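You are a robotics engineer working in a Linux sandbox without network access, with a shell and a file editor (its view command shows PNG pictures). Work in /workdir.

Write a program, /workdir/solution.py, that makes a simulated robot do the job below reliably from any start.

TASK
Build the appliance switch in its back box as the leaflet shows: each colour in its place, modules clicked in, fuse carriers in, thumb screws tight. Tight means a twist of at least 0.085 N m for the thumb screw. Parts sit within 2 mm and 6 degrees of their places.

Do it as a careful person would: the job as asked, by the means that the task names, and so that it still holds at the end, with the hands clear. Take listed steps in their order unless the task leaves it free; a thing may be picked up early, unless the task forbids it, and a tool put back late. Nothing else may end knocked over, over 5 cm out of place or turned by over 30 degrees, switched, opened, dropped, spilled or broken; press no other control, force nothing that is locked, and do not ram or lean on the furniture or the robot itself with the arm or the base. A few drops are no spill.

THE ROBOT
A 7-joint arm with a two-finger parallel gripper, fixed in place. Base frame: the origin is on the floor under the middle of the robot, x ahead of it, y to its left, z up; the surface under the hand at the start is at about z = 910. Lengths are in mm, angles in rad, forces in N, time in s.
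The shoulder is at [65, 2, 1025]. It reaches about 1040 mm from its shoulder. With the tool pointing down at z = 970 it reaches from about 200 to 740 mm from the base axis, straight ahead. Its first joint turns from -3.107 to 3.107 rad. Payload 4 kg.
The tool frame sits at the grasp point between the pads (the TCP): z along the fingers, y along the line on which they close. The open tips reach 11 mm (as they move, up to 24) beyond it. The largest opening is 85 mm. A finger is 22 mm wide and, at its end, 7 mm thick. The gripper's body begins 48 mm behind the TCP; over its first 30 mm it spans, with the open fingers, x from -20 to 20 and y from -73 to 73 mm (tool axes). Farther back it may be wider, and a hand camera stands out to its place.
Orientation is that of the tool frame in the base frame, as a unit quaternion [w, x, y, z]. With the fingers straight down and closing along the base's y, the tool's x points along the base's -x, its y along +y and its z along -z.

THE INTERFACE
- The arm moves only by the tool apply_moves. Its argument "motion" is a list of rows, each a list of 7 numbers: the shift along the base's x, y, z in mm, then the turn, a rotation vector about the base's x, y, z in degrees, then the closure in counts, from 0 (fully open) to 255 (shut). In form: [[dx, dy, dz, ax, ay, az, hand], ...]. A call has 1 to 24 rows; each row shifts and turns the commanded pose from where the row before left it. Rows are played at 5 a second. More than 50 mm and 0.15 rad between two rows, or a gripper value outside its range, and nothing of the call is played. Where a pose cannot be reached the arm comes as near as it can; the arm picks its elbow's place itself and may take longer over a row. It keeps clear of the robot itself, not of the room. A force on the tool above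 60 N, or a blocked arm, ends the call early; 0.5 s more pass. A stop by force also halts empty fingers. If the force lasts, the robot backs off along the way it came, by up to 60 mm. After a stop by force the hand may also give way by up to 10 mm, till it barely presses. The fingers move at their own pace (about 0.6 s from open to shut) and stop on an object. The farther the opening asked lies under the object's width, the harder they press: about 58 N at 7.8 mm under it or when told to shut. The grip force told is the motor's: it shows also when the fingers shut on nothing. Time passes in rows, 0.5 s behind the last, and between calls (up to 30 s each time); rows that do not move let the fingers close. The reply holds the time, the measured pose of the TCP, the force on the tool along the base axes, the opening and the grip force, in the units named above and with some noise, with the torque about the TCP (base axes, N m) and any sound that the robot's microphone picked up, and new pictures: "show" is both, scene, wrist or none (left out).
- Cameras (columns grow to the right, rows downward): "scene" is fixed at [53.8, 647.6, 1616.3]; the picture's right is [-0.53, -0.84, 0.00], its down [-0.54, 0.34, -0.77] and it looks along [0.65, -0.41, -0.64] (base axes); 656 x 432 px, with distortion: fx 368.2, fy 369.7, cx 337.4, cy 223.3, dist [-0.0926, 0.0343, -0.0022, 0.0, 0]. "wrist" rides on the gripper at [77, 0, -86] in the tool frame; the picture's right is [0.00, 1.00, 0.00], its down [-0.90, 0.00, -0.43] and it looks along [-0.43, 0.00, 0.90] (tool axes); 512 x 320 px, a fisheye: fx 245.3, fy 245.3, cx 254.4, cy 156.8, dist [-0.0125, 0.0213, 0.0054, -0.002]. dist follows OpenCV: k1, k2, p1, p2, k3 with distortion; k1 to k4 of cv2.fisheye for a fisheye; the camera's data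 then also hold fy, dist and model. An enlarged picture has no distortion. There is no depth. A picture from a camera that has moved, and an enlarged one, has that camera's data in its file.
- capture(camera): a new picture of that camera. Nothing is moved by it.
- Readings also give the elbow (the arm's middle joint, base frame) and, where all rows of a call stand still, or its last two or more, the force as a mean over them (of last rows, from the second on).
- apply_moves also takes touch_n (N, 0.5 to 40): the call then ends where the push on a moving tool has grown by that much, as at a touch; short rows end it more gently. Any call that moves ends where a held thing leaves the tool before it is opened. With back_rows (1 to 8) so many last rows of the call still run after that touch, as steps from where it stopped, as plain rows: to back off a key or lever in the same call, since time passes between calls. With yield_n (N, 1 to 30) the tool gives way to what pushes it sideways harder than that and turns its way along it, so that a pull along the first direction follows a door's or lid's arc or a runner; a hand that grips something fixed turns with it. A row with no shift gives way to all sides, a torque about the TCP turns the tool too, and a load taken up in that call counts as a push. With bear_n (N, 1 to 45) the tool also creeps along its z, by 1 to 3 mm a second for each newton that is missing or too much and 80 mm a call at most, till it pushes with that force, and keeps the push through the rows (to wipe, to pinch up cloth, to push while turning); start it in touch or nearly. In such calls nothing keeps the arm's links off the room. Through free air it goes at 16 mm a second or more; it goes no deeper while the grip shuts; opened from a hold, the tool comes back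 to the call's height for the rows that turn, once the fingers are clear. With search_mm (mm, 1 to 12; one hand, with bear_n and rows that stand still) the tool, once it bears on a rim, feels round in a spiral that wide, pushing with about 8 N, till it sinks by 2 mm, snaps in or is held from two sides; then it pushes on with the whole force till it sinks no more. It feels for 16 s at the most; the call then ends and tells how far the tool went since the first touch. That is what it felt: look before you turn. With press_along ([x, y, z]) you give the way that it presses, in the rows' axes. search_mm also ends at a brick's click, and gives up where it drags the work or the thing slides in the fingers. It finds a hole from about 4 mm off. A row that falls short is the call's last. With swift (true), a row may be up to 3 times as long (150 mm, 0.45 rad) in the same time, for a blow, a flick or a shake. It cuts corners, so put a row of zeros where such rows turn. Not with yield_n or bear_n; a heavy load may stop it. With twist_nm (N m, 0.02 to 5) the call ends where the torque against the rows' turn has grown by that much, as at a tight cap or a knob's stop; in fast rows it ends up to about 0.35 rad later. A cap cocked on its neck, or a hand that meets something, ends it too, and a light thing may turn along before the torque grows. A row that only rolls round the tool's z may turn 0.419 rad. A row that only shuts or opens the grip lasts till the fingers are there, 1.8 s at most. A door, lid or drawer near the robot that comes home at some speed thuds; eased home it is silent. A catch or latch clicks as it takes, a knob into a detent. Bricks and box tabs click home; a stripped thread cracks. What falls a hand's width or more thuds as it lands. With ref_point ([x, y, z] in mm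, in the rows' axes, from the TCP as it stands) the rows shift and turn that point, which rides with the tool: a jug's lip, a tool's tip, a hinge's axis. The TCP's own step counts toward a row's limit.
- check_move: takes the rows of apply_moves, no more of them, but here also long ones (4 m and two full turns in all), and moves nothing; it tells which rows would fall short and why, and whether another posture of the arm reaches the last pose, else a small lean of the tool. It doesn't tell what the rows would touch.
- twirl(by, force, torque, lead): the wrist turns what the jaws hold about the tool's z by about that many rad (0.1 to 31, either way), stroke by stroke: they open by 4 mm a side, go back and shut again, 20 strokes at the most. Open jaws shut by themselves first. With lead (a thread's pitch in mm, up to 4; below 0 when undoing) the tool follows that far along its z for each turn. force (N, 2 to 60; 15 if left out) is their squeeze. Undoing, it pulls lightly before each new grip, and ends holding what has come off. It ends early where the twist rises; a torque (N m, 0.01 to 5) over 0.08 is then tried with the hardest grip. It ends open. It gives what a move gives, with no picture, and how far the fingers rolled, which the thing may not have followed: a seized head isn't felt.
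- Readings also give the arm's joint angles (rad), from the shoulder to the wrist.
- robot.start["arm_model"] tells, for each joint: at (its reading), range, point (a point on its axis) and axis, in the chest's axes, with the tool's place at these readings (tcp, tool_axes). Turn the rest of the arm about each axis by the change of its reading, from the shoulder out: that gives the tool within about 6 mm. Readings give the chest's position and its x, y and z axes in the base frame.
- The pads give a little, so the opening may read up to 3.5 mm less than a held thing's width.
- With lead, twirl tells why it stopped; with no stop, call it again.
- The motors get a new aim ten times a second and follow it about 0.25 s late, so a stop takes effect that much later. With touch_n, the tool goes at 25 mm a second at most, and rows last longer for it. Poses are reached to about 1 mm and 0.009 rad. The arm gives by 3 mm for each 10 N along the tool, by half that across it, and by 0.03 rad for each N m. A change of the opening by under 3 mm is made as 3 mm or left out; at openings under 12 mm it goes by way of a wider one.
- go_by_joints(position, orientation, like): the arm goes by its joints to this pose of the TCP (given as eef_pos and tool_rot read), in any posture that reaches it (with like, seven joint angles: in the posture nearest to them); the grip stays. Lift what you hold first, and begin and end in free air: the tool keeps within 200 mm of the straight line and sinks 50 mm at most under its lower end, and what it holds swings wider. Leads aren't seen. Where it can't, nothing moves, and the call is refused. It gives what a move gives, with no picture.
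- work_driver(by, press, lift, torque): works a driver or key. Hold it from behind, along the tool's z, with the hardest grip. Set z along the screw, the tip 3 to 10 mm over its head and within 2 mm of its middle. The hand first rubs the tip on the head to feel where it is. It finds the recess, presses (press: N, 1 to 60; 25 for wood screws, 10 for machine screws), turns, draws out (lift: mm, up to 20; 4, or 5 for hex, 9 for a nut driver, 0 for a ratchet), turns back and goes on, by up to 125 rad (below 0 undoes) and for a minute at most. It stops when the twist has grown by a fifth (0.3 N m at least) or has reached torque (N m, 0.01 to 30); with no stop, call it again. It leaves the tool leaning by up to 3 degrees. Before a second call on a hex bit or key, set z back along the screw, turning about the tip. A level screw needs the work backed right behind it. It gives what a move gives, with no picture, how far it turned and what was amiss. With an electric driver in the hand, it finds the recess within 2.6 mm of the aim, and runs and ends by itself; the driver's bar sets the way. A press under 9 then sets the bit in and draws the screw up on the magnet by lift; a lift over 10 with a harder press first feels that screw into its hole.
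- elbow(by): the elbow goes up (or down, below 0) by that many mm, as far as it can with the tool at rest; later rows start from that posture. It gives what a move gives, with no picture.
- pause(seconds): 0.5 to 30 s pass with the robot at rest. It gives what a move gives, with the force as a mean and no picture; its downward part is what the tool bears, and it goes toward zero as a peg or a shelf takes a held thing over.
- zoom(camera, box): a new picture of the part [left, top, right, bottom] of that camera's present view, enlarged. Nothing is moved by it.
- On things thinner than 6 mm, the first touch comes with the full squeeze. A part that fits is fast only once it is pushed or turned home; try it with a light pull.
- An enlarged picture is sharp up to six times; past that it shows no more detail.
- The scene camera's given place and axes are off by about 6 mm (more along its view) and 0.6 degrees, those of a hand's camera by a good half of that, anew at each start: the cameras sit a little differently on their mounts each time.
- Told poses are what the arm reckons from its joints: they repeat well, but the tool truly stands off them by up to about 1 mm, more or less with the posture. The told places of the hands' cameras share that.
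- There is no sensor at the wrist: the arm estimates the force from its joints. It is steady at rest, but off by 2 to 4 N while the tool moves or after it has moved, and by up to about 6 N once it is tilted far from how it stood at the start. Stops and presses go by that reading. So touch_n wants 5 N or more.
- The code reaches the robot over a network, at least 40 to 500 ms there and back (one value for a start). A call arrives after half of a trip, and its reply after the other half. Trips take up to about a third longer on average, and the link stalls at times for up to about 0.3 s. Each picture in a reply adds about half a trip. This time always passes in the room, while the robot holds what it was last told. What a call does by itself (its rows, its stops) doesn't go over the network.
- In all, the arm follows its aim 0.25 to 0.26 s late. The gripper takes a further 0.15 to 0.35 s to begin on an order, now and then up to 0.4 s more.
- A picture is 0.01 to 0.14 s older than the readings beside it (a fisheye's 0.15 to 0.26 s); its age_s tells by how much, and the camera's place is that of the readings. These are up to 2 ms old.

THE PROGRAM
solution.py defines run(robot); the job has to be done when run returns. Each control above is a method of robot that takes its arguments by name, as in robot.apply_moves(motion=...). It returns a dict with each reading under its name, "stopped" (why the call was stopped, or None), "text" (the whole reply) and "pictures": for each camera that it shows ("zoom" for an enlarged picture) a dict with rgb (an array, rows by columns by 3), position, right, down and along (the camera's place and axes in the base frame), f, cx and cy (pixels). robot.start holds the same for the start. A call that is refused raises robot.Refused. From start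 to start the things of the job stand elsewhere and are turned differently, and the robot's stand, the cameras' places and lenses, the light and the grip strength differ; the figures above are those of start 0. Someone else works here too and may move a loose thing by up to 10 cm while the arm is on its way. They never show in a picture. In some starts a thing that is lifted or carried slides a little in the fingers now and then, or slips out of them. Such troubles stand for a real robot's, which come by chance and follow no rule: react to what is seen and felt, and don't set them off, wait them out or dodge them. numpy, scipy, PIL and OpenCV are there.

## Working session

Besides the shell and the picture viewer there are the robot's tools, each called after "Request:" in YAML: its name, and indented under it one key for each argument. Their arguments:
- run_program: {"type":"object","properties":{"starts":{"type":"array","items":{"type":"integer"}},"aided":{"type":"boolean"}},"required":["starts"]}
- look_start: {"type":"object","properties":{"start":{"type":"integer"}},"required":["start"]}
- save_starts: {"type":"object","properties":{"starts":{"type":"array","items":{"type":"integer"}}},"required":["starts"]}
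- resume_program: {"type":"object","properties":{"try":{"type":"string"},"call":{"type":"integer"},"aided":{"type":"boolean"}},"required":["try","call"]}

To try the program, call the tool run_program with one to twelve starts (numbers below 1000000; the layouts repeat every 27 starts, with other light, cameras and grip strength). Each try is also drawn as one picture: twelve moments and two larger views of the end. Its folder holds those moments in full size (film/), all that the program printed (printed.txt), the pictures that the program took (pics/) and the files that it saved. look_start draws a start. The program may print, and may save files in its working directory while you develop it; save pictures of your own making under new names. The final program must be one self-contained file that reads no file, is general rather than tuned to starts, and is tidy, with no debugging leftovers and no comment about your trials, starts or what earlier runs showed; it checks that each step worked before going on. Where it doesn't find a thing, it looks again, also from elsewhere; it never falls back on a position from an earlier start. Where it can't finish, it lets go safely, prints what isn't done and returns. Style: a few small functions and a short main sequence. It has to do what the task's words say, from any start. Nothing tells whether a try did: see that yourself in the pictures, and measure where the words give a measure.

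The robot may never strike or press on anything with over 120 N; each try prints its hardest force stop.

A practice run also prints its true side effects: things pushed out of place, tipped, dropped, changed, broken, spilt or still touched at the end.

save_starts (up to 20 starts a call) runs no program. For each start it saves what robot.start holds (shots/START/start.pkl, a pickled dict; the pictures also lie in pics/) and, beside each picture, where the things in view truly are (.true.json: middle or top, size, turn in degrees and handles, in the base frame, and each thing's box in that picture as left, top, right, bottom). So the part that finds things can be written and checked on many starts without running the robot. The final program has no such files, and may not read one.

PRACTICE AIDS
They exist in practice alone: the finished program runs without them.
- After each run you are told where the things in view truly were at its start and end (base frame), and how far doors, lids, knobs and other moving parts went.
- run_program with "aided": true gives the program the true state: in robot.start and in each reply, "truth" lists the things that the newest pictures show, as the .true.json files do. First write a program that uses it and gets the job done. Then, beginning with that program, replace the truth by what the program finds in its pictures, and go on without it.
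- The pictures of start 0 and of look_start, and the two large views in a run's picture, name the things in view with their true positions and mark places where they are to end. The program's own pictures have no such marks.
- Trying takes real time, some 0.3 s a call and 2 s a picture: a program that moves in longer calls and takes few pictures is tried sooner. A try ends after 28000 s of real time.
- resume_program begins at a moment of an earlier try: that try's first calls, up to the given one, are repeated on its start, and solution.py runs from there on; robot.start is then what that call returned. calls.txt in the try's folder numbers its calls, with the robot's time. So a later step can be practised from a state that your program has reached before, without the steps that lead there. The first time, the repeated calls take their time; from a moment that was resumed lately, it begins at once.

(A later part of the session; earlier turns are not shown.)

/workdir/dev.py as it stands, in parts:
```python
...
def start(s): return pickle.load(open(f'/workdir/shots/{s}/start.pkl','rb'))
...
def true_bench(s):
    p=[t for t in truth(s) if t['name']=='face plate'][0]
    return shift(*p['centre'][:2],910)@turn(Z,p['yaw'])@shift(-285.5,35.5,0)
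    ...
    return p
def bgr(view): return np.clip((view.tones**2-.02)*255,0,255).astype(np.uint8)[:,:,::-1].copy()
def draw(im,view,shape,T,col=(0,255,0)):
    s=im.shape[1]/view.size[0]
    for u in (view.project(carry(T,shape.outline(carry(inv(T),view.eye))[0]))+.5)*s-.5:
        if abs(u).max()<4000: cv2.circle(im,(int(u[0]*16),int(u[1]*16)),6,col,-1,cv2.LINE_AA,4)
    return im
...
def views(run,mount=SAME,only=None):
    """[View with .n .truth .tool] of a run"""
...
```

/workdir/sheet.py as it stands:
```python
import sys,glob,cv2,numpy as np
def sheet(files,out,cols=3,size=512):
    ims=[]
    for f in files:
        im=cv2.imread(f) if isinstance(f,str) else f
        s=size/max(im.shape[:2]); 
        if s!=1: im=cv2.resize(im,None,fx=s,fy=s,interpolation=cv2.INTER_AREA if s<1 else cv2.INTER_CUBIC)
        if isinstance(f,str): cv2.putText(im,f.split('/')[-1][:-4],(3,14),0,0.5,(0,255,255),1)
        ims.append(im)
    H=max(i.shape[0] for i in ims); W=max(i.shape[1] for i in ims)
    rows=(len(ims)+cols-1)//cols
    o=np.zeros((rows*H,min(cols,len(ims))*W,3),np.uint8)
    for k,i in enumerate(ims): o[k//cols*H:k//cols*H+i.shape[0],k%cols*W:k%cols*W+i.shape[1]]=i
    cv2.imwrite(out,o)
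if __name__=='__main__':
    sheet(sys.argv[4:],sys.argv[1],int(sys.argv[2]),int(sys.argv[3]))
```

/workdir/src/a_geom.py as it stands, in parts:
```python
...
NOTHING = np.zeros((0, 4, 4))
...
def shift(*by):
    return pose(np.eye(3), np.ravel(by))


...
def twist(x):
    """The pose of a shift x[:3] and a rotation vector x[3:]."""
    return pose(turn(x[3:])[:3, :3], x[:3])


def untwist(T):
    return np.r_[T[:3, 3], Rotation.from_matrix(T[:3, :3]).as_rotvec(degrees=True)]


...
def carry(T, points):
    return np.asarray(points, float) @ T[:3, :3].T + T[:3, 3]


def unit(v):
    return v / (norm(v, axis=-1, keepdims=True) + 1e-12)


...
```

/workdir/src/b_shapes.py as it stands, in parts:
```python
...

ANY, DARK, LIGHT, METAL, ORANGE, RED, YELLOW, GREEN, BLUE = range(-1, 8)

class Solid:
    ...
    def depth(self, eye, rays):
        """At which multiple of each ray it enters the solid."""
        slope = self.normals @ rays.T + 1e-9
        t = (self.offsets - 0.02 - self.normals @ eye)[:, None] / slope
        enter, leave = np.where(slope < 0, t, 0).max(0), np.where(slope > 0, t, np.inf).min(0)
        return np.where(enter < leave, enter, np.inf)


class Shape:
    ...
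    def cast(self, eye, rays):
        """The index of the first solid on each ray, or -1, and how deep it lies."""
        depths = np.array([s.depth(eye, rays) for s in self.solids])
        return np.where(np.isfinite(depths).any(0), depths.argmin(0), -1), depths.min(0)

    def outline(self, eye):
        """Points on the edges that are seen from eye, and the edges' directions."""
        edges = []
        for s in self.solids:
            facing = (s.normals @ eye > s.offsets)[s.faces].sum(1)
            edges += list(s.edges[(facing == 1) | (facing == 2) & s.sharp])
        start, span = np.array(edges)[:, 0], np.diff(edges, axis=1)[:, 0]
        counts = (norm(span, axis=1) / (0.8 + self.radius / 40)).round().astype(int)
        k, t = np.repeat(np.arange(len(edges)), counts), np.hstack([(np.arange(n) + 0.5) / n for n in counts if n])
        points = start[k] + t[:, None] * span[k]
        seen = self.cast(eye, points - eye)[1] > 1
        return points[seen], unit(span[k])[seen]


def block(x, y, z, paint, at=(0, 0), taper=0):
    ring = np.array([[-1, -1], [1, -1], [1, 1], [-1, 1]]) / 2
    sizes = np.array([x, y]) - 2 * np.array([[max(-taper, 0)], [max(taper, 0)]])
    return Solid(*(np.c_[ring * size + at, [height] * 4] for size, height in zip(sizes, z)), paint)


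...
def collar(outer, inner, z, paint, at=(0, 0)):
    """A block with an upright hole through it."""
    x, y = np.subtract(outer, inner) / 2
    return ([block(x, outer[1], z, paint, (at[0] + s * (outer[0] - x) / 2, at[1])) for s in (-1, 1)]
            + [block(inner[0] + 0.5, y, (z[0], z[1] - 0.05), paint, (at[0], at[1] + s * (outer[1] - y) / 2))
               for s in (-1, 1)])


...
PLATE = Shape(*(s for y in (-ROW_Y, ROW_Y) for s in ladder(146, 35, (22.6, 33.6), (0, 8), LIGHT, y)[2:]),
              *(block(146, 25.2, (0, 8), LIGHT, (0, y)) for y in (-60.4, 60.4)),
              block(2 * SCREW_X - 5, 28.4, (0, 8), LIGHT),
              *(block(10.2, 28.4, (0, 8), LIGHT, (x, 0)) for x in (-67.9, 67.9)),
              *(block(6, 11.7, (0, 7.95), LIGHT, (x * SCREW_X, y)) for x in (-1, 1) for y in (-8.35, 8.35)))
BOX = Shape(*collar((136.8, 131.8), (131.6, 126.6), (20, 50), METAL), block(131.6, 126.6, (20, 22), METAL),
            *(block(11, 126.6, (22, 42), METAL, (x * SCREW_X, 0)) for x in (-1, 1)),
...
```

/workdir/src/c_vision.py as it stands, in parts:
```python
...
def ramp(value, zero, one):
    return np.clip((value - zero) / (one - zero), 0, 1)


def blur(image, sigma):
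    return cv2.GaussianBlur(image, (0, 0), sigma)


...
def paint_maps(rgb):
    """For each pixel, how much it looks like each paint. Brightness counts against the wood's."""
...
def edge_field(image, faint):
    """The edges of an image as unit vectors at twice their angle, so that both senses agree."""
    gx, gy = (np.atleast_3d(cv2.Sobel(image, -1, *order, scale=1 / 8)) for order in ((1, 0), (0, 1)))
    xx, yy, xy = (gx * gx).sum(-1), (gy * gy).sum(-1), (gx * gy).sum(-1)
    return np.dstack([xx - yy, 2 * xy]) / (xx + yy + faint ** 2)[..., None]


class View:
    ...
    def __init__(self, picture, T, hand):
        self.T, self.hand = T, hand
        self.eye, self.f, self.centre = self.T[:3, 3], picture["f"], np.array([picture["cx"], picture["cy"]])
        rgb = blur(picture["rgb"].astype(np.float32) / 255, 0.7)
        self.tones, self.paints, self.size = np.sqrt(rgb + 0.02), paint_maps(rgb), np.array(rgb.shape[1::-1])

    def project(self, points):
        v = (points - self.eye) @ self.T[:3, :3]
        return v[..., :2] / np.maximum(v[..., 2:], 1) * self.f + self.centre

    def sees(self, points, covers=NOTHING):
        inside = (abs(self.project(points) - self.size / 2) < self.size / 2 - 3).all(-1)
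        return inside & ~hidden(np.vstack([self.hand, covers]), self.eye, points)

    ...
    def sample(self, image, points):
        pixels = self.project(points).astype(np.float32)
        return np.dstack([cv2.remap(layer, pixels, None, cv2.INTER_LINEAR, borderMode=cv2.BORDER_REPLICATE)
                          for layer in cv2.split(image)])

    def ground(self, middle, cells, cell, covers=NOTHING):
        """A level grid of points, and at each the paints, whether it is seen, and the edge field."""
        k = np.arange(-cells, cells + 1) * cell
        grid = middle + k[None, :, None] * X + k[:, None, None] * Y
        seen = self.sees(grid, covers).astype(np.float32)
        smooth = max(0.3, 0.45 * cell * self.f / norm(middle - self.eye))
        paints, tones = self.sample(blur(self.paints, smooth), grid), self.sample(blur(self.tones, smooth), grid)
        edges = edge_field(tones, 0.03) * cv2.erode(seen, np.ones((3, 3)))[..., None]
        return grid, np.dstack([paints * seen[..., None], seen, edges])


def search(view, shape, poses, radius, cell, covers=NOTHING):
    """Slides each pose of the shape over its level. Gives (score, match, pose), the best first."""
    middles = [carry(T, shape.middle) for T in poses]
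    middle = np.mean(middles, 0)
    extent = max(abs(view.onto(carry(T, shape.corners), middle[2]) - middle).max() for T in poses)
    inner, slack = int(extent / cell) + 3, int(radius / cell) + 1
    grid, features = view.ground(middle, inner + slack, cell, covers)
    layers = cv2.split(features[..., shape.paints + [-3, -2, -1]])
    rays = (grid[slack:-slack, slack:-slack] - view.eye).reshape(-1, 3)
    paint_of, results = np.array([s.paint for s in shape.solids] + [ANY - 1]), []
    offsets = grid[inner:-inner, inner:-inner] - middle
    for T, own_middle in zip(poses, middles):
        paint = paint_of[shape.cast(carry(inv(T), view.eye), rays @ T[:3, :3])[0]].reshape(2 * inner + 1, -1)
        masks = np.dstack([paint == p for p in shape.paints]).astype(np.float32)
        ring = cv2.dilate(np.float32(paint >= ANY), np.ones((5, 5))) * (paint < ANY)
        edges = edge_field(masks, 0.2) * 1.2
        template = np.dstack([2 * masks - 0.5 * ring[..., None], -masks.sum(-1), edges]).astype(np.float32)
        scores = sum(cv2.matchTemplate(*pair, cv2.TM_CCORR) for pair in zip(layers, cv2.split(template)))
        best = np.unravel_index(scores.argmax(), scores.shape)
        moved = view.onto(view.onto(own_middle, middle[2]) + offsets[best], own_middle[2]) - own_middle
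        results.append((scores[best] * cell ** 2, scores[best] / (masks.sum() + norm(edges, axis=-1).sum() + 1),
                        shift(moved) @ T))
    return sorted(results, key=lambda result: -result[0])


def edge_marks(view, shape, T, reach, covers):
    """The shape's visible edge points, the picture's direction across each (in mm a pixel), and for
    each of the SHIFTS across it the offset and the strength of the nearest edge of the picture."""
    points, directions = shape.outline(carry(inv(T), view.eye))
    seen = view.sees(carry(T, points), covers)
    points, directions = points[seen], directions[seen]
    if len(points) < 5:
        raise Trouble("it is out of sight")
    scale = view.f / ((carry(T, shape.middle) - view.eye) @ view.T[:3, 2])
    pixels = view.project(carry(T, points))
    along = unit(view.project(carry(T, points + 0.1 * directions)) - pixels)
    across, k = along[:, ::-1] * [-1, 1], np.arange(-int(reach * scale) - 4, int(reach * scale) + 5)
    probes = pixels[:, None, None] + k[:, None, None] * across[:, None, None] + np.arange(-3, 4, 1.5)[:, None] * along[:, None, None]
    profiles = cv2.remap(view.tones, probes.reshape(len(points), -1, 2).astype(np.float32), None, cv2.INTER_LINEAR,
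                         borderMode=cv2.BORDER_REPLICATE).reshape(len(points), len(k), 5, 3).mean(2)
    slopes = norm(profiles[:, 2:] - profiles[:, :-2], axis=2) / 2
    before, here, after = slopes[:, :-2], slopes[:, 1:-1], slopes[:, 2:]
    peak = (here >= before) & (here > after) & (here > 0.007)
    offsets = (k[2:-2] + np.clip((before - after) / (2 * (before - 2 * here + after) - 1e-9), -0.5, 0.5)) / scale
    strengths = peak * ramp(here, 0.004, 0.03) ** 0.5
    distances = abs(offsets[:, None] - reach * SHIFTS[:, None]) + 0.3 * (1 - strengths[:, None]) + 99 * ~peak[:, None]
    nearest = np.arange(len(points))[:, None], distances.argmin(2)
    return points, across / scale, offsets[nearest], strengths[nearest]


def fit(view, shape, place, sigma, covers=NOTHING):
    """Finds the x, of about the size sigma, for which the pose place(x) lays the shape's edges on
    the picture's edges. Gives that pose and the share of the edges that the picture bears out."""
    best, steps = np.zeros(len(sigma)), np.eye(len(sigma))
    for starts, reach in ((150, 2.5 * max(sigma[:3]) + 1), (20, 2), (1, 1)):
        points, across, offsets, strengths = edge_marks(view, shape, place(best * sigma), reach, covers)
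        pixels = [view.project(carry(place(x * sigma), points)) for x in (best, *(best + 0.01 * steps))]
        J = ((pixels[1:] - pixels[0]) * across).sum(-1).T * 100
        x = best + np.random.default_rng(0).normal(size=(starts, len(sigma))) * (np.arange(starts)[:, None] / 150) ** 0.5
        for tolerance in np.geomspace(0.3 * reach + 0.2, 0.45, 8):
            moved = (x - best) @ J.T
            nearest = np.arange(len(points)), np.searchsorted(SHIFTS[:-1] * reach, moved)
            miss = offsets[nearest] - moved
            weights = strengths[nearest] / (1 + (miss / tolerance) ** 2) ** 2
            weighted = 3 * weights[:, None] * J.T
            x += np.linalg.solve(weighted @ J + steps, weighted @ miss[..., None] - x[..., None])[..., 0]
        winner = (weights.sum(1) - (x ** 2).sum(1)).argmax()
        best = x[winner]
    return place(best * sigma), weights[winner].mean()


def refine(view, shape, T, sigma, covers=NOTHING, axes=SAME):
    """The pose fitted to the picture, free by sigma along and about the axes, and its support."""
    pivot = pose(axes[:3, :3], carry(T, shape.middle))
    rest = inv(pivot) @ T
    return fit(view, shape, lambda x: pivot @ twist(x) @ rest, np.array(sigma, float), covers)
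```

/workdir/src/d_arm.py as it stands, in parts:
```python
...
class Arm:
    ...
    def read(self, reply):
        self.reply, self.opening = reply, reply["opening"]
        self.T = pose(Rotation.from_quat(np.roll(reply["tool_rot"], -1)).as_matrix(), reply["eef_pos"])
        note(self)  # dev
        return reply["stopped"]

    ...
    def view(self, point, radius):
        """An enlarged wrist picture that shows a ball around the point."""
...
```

View /workdir/v/a.png

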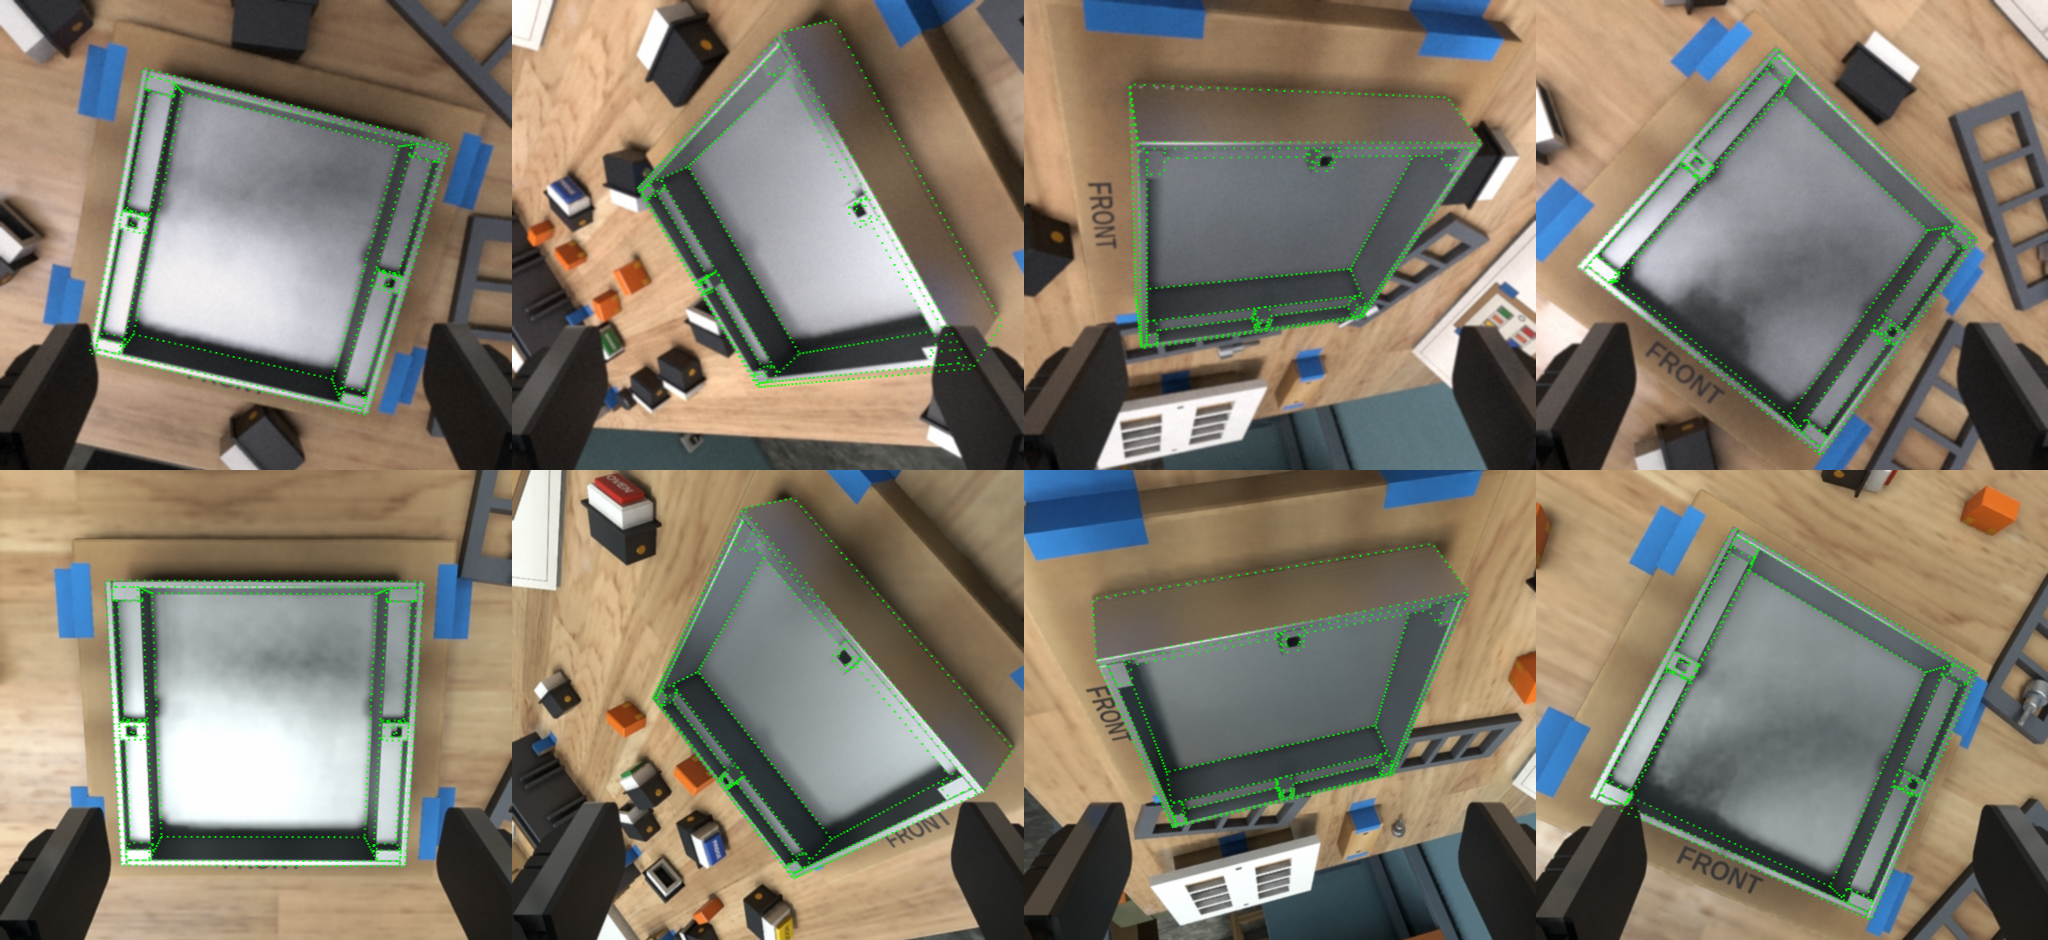

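```bash
cd /workdir; cat > dims.py <<'E'
from dev import *
def fit_dims(make,P0,sights,sig_own,sig_group=None,sigP=1.0,rounds=4,reach=1.5):
    """sights: (view, T, group, covers). own = twist about T, group = camera mount (6) + pose twist (6)."""
    names=list(P0); P=np.array([P0[k] for k in names],float); nP=len(P)
    groups=sorted({s[2] for s in sights}); G=np.zeros((len(groups),12)); O=np.zeros((len(sights),6))
    sg=np.array(sig_group if sig_group is not None else [1e-4]*12,float)
    sig=np.r_[np.ones(nP)*sigP,np.tile(sg,len(groups)),np.tile(sig_own,len(sights))]; x0=np.r_[P,G.ravel(),O.ravel()]; x=x0.copy()
    for it in range(rounds):
        H=np.diag(1/sig**2); b=-(x-x0)/sig**2; P=x[:nP]; sh=make(**dict(zip(names,P))); shs=[make(**dict(zip(names,P+1e-4*e))) for e in np.eye(nP)]; sup=[]
        for i,(v,T,g,cov) in enumerate(sights):
            gi=nP+12*groups.index(g); oi=nP+12*len(groups)+6*i; y=np.r_[x[gi:gi+12],x[oi:oi+6]]
            place=lambda y: v.T@inv(v.T@twist(y[:6]))@T@twist(y[6:12])@twist(y[12:])
            F=place(y); pts,across,off,st=edge_marks(v,sh,F,reach,cov); off,st=off[:,20],st[:,20]
            eye=carry(inv(F),v.eye); base=sh.outline(eye)[0]; seen=v.sees(carry(F,base),cov); u=v.project(carry(F,pts)); cols=[]
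            for s2 in shs:
                q=s2.outline(eye)[0]
                if len(q)!=len(base):
                    from scipy.spatial import cKDTree
                    d,k=cKDTree(q).query(base); q=np.where(d[:,None]<1e-3,q[k],base)
                cols.append(((v.project(carry(F,q[seen]))-u)*across).sum(1)*1e4)
            for e in np.eye(18): cols.append(((v.project(carry(place(y+1e-3*e),pts))-u)*across).sum(1)*1e3)
            J=np.array(cols).T.clip(-50,50); tol=max(.4,1.0*.7**it); w=st/(1+(off/tol)**2)**2*3; idx=np.r_[np.arange(nP),gi+np.arange(12),oi+np.arange(6)]
            H[np.ix_(idx,idx)]+=(J.T*w)@J; b[idx]+=(J.T*w)@off; sup.append((st/(1+(off/.45)**2)**2).mean())
        x=x+np.linalg.solve(H,b)
    sd=np.sqrt(np.diag(np.linalg.inv(H)))
    print(' '.join(f'{k}={a:.2f}({c:.2f})' for k,a,c in zip(names,x,sd)),'support',round(np.mean(sup),3))
    return dict(zip(names,x[:nP])),x[nP:nP+12*len(groups)].reshape(-1,12),x[nP+12*len(groups):].reshape(-1,6)
E
cat > /tmp/t5.py <<'E'
from dims import *
def make(ox,oy,ix,iy,top,board,floor,ledge,lz,cy,lug,lugz,cz):
    w=ix/2-ledge; c=(ix/2+ledge)/2
    return Shape(*collar((ox,oy),(ix,iy),(board,top),METAL),block(ix,iy,(board,floor),METAL),
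        *(block(w,iy,(floor,lz),METAL,(x*c,0)) for x in(-1,1)),
        *(block(w,iy/2-cy,(lz,cz),METAL,(x*c,y*(iy/2+cy)/2)) for x in(-1,1) for y in(-1,1)),
        *(s for x in(-1,1) for s in collar((w,lug),(5,5),(lz,lugz),METAL,(x*c,0))))
M={0:[-1.54,1.12,.63,-.19,-.16,.49,.1,.3,-1.65,0,0,-.33],2:[.17,.93,1.49,.44,.13,.13,.98,-.19,-1,0,0,-.18],8:[-3.09,.84,.35,.35,.02,.08,.06,.11,-1.5,0,0,-.12],11:[-2.74,1.24,2.89,.23,-.37,-.33,.72,-.81,-1.51,0,0,-.33]}
S=[]
for s,x in M.items():
    for v in views(f'015_start{s}',twist(x[:6]),only=lambda k,n:3<=k<7 or k==12 or k==13): S.append((v,true_bench(s)@twist(x[6:]),s,NOTHING))
P=dict(ox=136.8,oy=131.8,ix=131.6,iy=126.6,top=50,board=20,floor=22,ledge=54.8,lz=42,cy=57.8,lug=8,lugz=49.9,cz=49.9)
P,G,O=fit_dims(make,P,S,[.2,.2,.2,.03,.03,.03],[2,2,2,.3,.3,.3,1,1,.001,.01,.01,.5],rounds=12,reach=2)
print(G+np.array(list(M.values())));print(O.std(0))
sh=make(**P); ims=[]
for i in (6,8,9,15):
    v,T,g,_=S[i]; y=G[list(M).index(g)]; im=cv2.resize(bgr(v),None,fx=2,fy=2); ims.append(draw(im,v,sh,v.T@inv(v.T@twist(y[:6]))@T@twist(y[6:])@twist(O[i]))[80:900,100:940])
sheet(ims,'v/a.png',2,840)
E
python3 /tmp/t5.py
```

```text
ox=137.46(0.10) oy=131.83(0.09) ix=132.14(0.09) iy=126.09(0.09) top=50.10(0.13) board=20.51(0.16) floor=21.81(0.14) ledge=55.85(0.04) lz=42.49(0.14) cy=58.08(0.05) lug=8.08(0.06) lugz=50.18(0.15) cz=49.69(0.15) support 0.565
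[[-0.27  0.87 -0.63 -0.27 -0.41  0.47  0.22  0.39 -1.65 -0.    0.   -0.37]
 [ 0.34  0.44  1.28  0.25  0.09 -0.06  0.94 -0.26 -1.   -0.    0.   -0.06]
 [-3.52 -0.18  0.28  0.08  0.07  0.17 -0.12 -0.   -1.5   0.    0.   -0.16]
 [-2.71  0.5   2.42  0.   -0.39 -0.61  0.89 -0.92 -1.51 -0.    0.   -0.03]]
[0.25 0.24 0.2  0.01 0.01 0.01]
```

View /workdir/v/a.png

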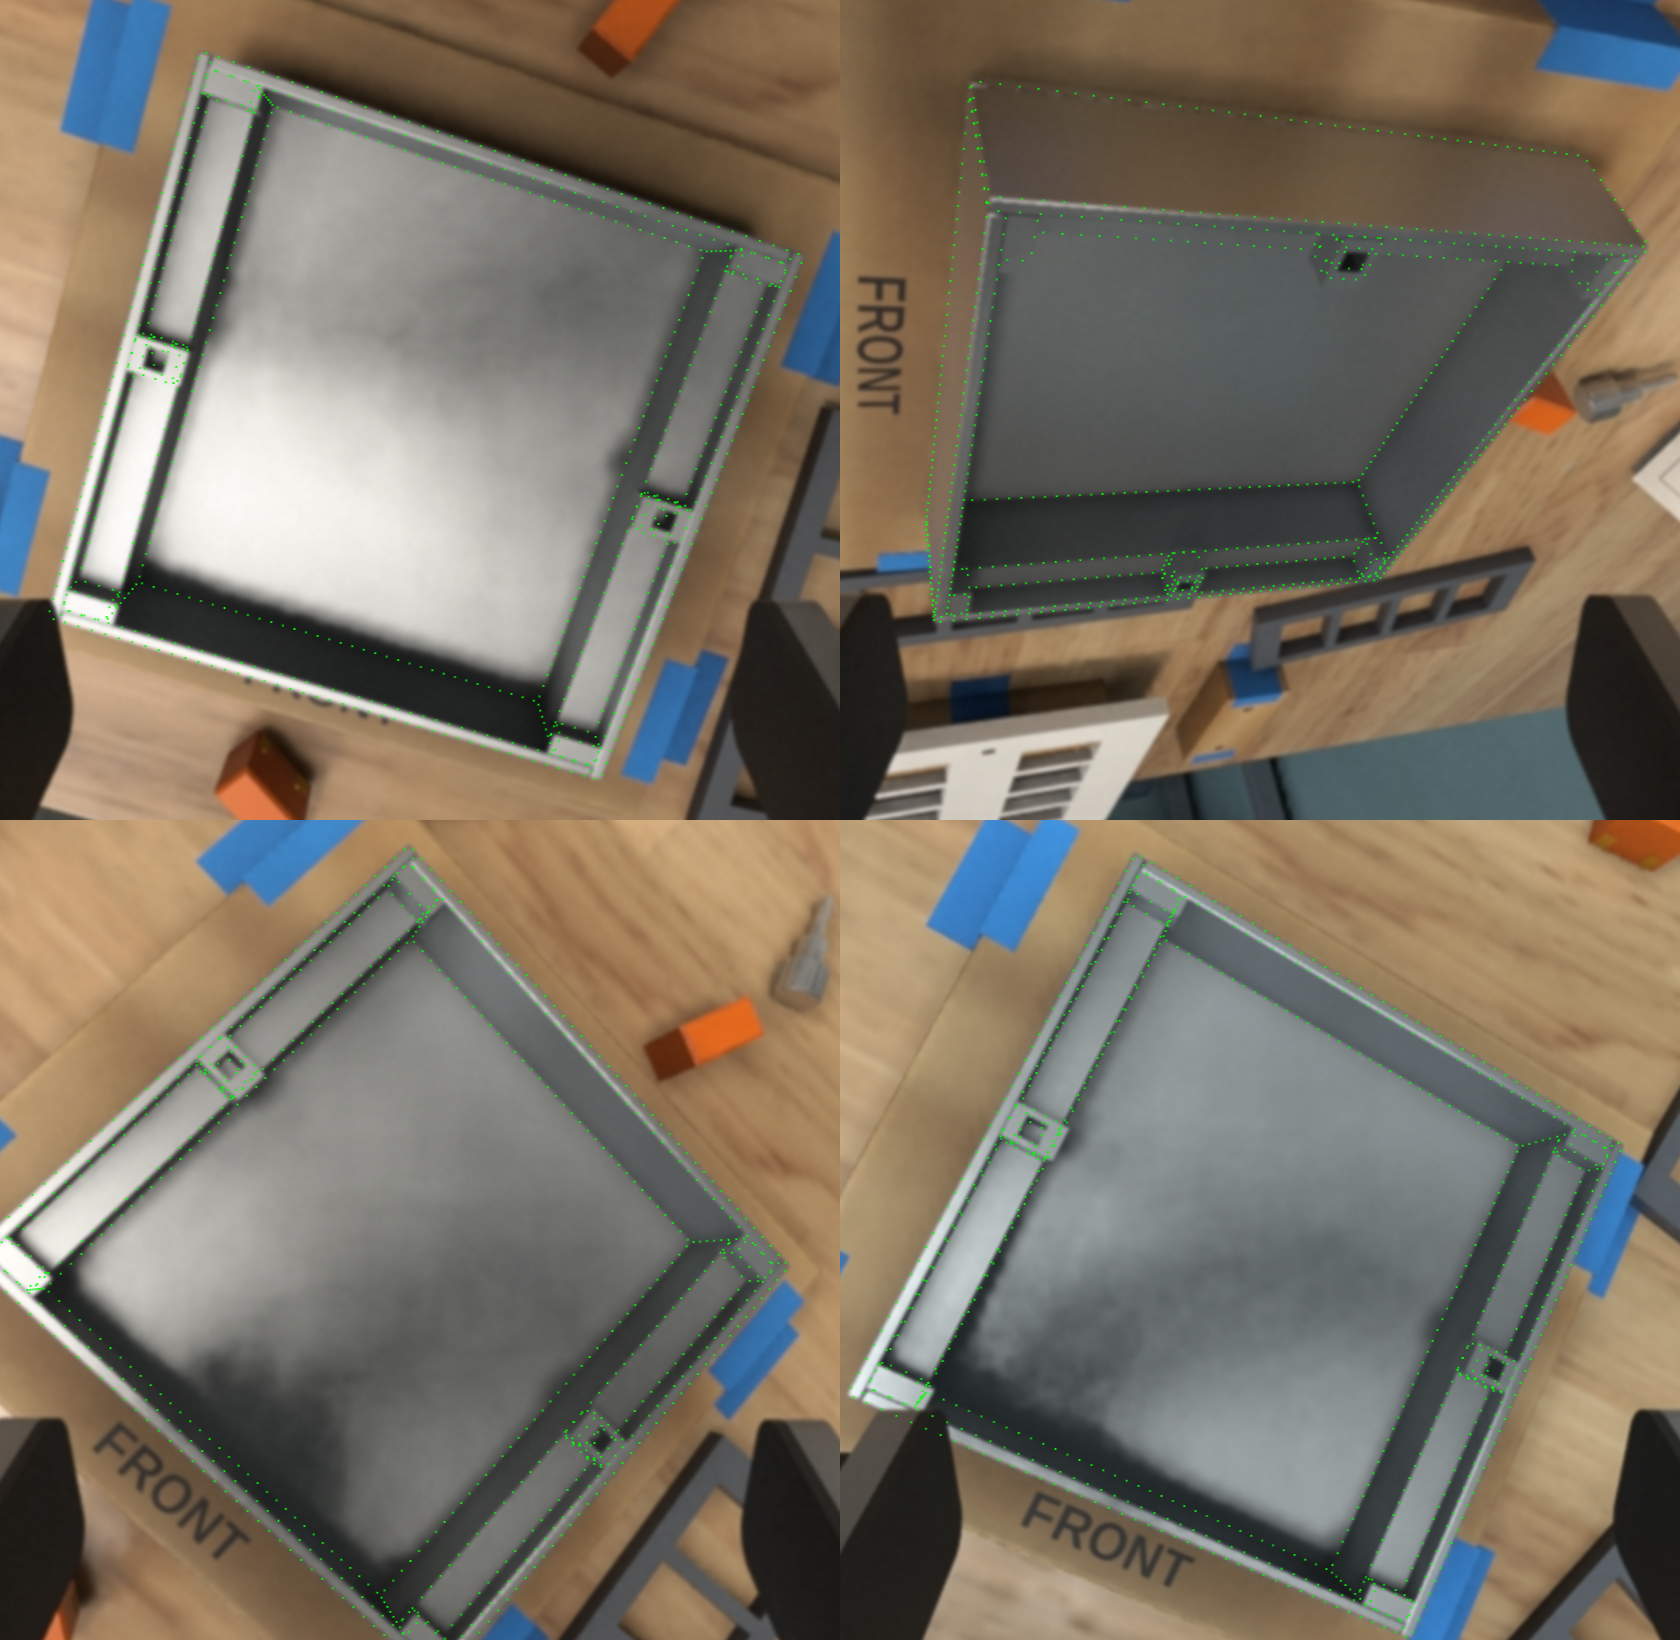

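```bash
cd /workdir; python3 - <<'E'
s=open('src/c_vision.py').read()
s=s.replace('''        rgb = blur(picture["rgb"].astype(np.float32) / 255, 0.7)
        self.tones, self.paints, self.size = np.sqrt(rgb + 0.02), paint_maps(rgb), np.array(rgb.shape[1::-1])''','''        self.rgb = blur(picture["rgb"].astype(np.float32) / 255, 0.8)
        self.paints, self.size = paint_maps(self.rgb), np.array(self.rgb.shape[1::-1])''')
s=s.replace('''self.sample(blur(self.tones, smooth), grid)
        edges = edge_field(tones, 0.03)''','''self.sample(blur(self.rgb, smooth), grid)
        edges = edge_field(np.sqrt(tones + 0.02), 0.03)''')
s=s.replace("cv2.remap(view.tones,","cv2.remap(view.rgb,")
s=s.replace('''    peak = (here >= before) & (here > after) & (here > 0.007)
''','''    contrast = here / np.sqrt(profiles[:, 2:-2].mean(2) + 0.05)
    peak = (here >= before) & (here > after) & (contrast > 0.012)
''').replace("ramp(here, 0.004, 0.03) ** 0.5","ramp(contrast, 0.008, 0.06) ** 0.5")
open('src/c_vision.py','w').write(s)
s=open('dev.py').read()
s=s.replace("(view.tones**2-.02)*255","view.rgb*255")
open('dev.py','w').write(s)
s=open('/tmp/t5.py').read()
s=s[:s.index("sh=make(**P)")]+'''
for (s,x),g in zip(M.items(),G):
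    B=true_bench(s)
    for v in views(f'015_start{s}',twist(x[:6])@twist(g[:6]),only=lambda k,n:k in(14,16)):
        T0=B@shift(285.5,-35.5,22); T,sup=refine(v,PLATE,T0,[2,2,2,.1,.1,.5]); print(s,untwist(inv(T0)@T),round(sup,2))
'''
open('/tmp/t5.py','w').write(s.replace("[2,2,2,.3,.3,.3,1,1,.001,.01,.01,.5]","[2,2,2,.3,.3,.3,1,1,.7,.01,.01,.5]"))
E
python3 /tmp/t5.py
```

```text
ox=137.28(0.10) oy=131.58(0.09) ix=131.95(0.09) iy=126.03(0.09) top=50.15(0.28) board=19.06(0.28) floor=21.70(0.28) ledge=55.82(0.04) lz=42.51(0.28) cy=58.08(0.05) lug=8.01(0.06) lugz=50.21(0.29) cz=49.65(0.29) support 0.569
[[-0.06  0.3   0.24 -0.27 -0.42  0.47  0.17  0.86 -2.39 -0.    0.   -0.37]
 [ 0.25  1.06  0.94  0.3   0.09 -0.09  1.02 -0.62 -0.45 -0.    0.   -0.03]
 [-3.54  0.24  0.09  0.11  0.06  0.15 -0.15 -0.26 -1.11  0.    0.   -0.16]
 [-2.56  0.19  3.04 -0.   -0.4  -0.6   0.95 -0.63 -1.96 -0.    0.   -0.04]]
[0.25 0.22 0.18 0.01 0.01 0.02]
0 [-1.15  1.66  0.05 -0.01 -0.01 -0.26] 0.5
0 [ 3.59  1.95  1.27  0.12 -0.02 -0.77] 0.53
2 [ 0.05  0.39  1.23 -0.   -0.    0.04] 0.57
2 [ 0.03 -0.34  0.49  0.03 -0.02 -0.  ] 0.6
8 [-0.59  1.05 -0.11  0.   -0.   -0.1 ] 0.72
8 [-0.14  1.29 -0.05  0.03 -0.03 -0.07] 0.65
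11 [ 0.14  0.31 -0.03 -0.   -0.   -0.03] 0.75
11 [ 0.44  0.84 -0.66  0.02 -0.04 -0.01] 0.65
```

```bash
cd /workdir; python3 - <<'E'
s=open('src/b_shapes.py').read()
s=s.replace('''        points = start[k] + t[:, None] * span[k]
        seen = self.cast(eye, points - eye)[1] > 1
        return points[seen], unit(span[k])[seen]
''','''        rays, directions = start[k] + t[:, None] * span[k] - eye, unit(span[k])
        aside, seen = 0.5 * unit(np.cross(rays, directions)), self.cast(eye, rays)[1] > 1
        (left, near), (right, far) = (self.cast(eye, rays + side * aside) for side in (-1, 1))
        real = (left != right) | (abs(np.minimum(near + far, 9) - 2) * norm(rays, axis=1) > 0.25)
        return eye + rays[seen & real], directions[seen & real]
''')
s=s.replace('''        """The index of the first solid on each ray, or -1, and how deep it lies."""
        depths = np.array([s.depth(eye, rays) for s in self.solids])
        return np.where(np.isfinite(depths).any(0), depths.argmin(0), -1), depths.min(0)
''','''        """The paint that each ray meets, and how deep it lies."""
        depths, paints = np.array([s.depth(eye, rays) for s in self.solids]), np.array([s.paint for s in self.solids])
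        return np.where(np.isfinite(depths).any(0), paints[depths.argmin(0)], NONE), depths.min(0)
''')
s=s.replace("ANY, DARK, LIGHT, METAL, ORANGE, RED, YELLOW, GREEN, BLUE = range(-1, 8)","NONE, ANY, DARK, LIGHT, METAL, ORANGE, RED, YELLOW, GREEN, BLUE = range(-2, 8)")
a=s.index("BOX = Shape("); b=s.index("TAPES")
s=s[:a]+'''BOX = Shape(*collar((137.2, 131.5), (132, 126), (18, 49.1), METAL), block(132, 126, (18, 20.7), METAL),
            *(block(10.2, 126, (20.7, 41.5), METAL, (x * 60.9, 0)) for x in (-1, 1)),
            *(block(10.2, 5, (41.5, 48.7), METAL, (x * 60.9, y)) for x in (-1, 1) for y in (-60.5, 60.5)),
            *(s for x in (-1, 1) for s in collar((10.2, 8), (5, 5), (41.5, 49.1), METAL, (x * 60.9, 0))))
'''+s[b:]
open('src/b_shapes.py','w').write(s)
s=open('src/c_vision.py').read()
s=s.replace('''    paint_of, results = np.array([s.paint for s in shape.solids] + [ANY - 1]), []
    offsets = grid[inner:-inner, inner:-inner] - middle
''','''    offsets, results = grid[inner:-inner, inner:-inner] - middle, []
''').replace("paint = paint_of[shape.cast(carry(inv(T), view.eye), rays @ T[:3, :3])[0]].reshape","paint = shape.cast(carry(inv(T), view.eye), rays @ T[:3, :3])[0].reshape")
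s=s.replace("(paint >= ANY), np.ones((5, 5))) * (paint < ANY)","(paint != NONE), np.ones((5, 5))) * (paint == NONE)")
s=s.replace("np.geomspace(0.3 * reach + 0.2, 0.45, 8)","np.geomspace(0.3 * reach + 0.4, 0.25 + 0.8 * norm(across[0]), 8)")
open('src/c_vision.py','w').write(s)
E
cat > /tmp/t6.py <<'E'
from dev import *
ims=[]
for s,ks in ((0,(9,11,15)),(2,(8,15)),(11,(14,)),(8,(11,15))):
    for v in views(f'015_start{s}',only=lambda k,n:k in ks):
        P=v.paints; col=np.array([[90,90,90],[255,255,255],[0,0,0],[0,128,255],[0,0,255],[0,255,255],[0,255,0],[255,0,0]],float)
        im=(P@col).clip(0,255).astype(np.uint8); ims+= [bgr(v),im]
sheet(ims,'v/a.png',4,440)
E
python3 /tmp/t6.py
```

```text
(no output)
```

View /workdir/v/a.png

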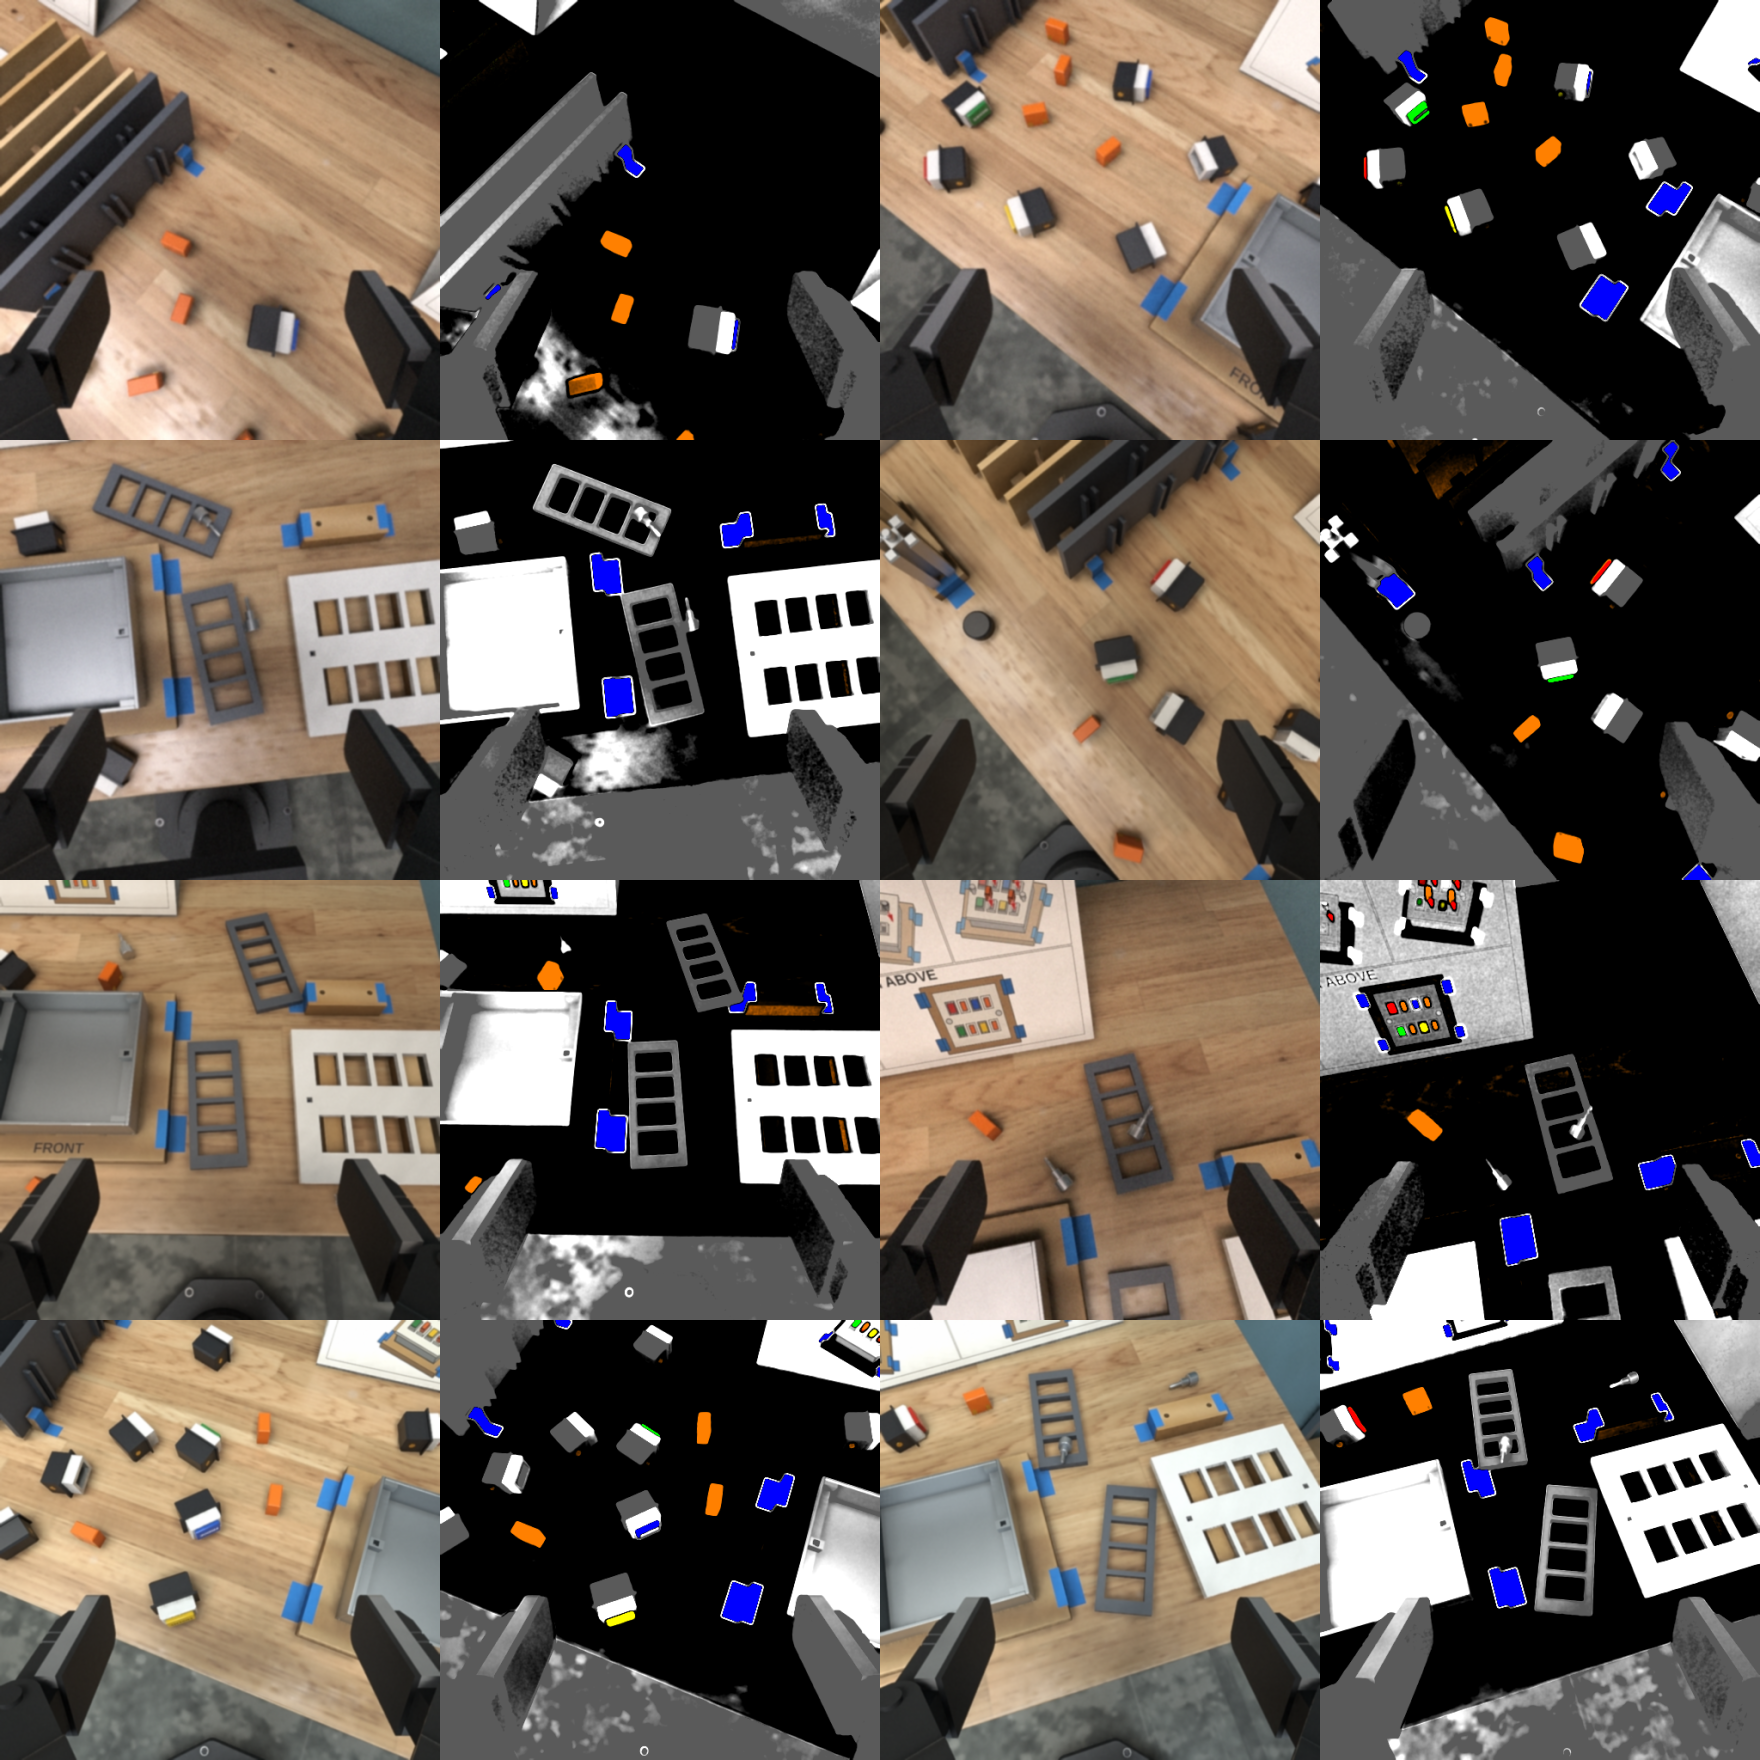

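```bash
cd /workdir; cat > /tmp/t6.py <<'E'
from dev import *
for s in (0,2,8,11):
    B=true_bench(s); out=[]; wood=[]; fing=[]
    for v in views(f'015_start{s}',only=lambda k,n:k in(0,7,13,14,15,16,17)):
        P=carry(B,np.array([[[285.5+x,-35.5+y,30] for x in range(-50,51,5) for y in(-65,-60,0,60,65)]])); ok=v.sees(P)[0]
        if ok.sum()>10: c=np.median(v.sample(v.rgb,P)[0][ok],0); out.append(np.r_[c[[0,2]]/c[1],c[1]])
        h=cv2.cvtColor(v.rgb,cv2.COLOR_RGB2HSV); w=(abs(h[...,0]-31)<9)&(abs(h[...,1]-.35)<.14); c=np.median(v.rgb[w],0); wood.append(np.r_[c[[0,2]]/c[1],c[1]])
    print(s,'plate',*out); print('   wood',*wood)
E
python3 /tmp/t6.py
```

```text
0 plate [1.02 1.   0.86] [1.02 1.   0.81] [1.02 1.   0.85] [1.02 1.01 0.88]
   wood [1.22 0.78 0.53] [1.23 0.78 0.51] [1.24 0.78 0.47] [1.24 0.78 0.41] [1.23 0.77 0.5 ] [1.23 0.77 0.5 ] [1.24 0.78 0.41]
2 plate [1.03 0.95 0.73] [1.03 0.95 0.79] [1.03 0.95 0.81] [1.03 0.95 0.82] [1.03 0.95 0.76]
   wood [1.24 0.73 0.45] [1.25 0.73 0.51] [1.25 0.74 0.45] [1.25 0.73 0.45] [1.25 0.72 0.47] [1.25 0.72 0.47] [1.25 0.73 0.4 ]
8 plate [0.97 0.99 0.99] [0.97 0.99 0.97] [0.97 0.99 0.83] [0.97 0.99 0.85]
   wood [1.17 0.76 0.61] [1.19 0.75 0.58] [1.19 0.74 0.58] [1.18 0.76 0.56] [1.18 0.75 0.58] [1.19 0.75 0.53] [1.19 0.76 0.49]
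11 plate [1.07 0.95 0.81] [1.07 0.95 0.88] [1.07 0.96 0.73] [1.07 0.95 0.69]
   wood [1.28 0.75 0.46] [1.3  0.73 0.44] [1.3  0.74 0.48] [1.31 0.74 0.45] [1.31 0.74 0.51] [1.31 0.73 0.47] [1.31 0.73 0.4 ]
```

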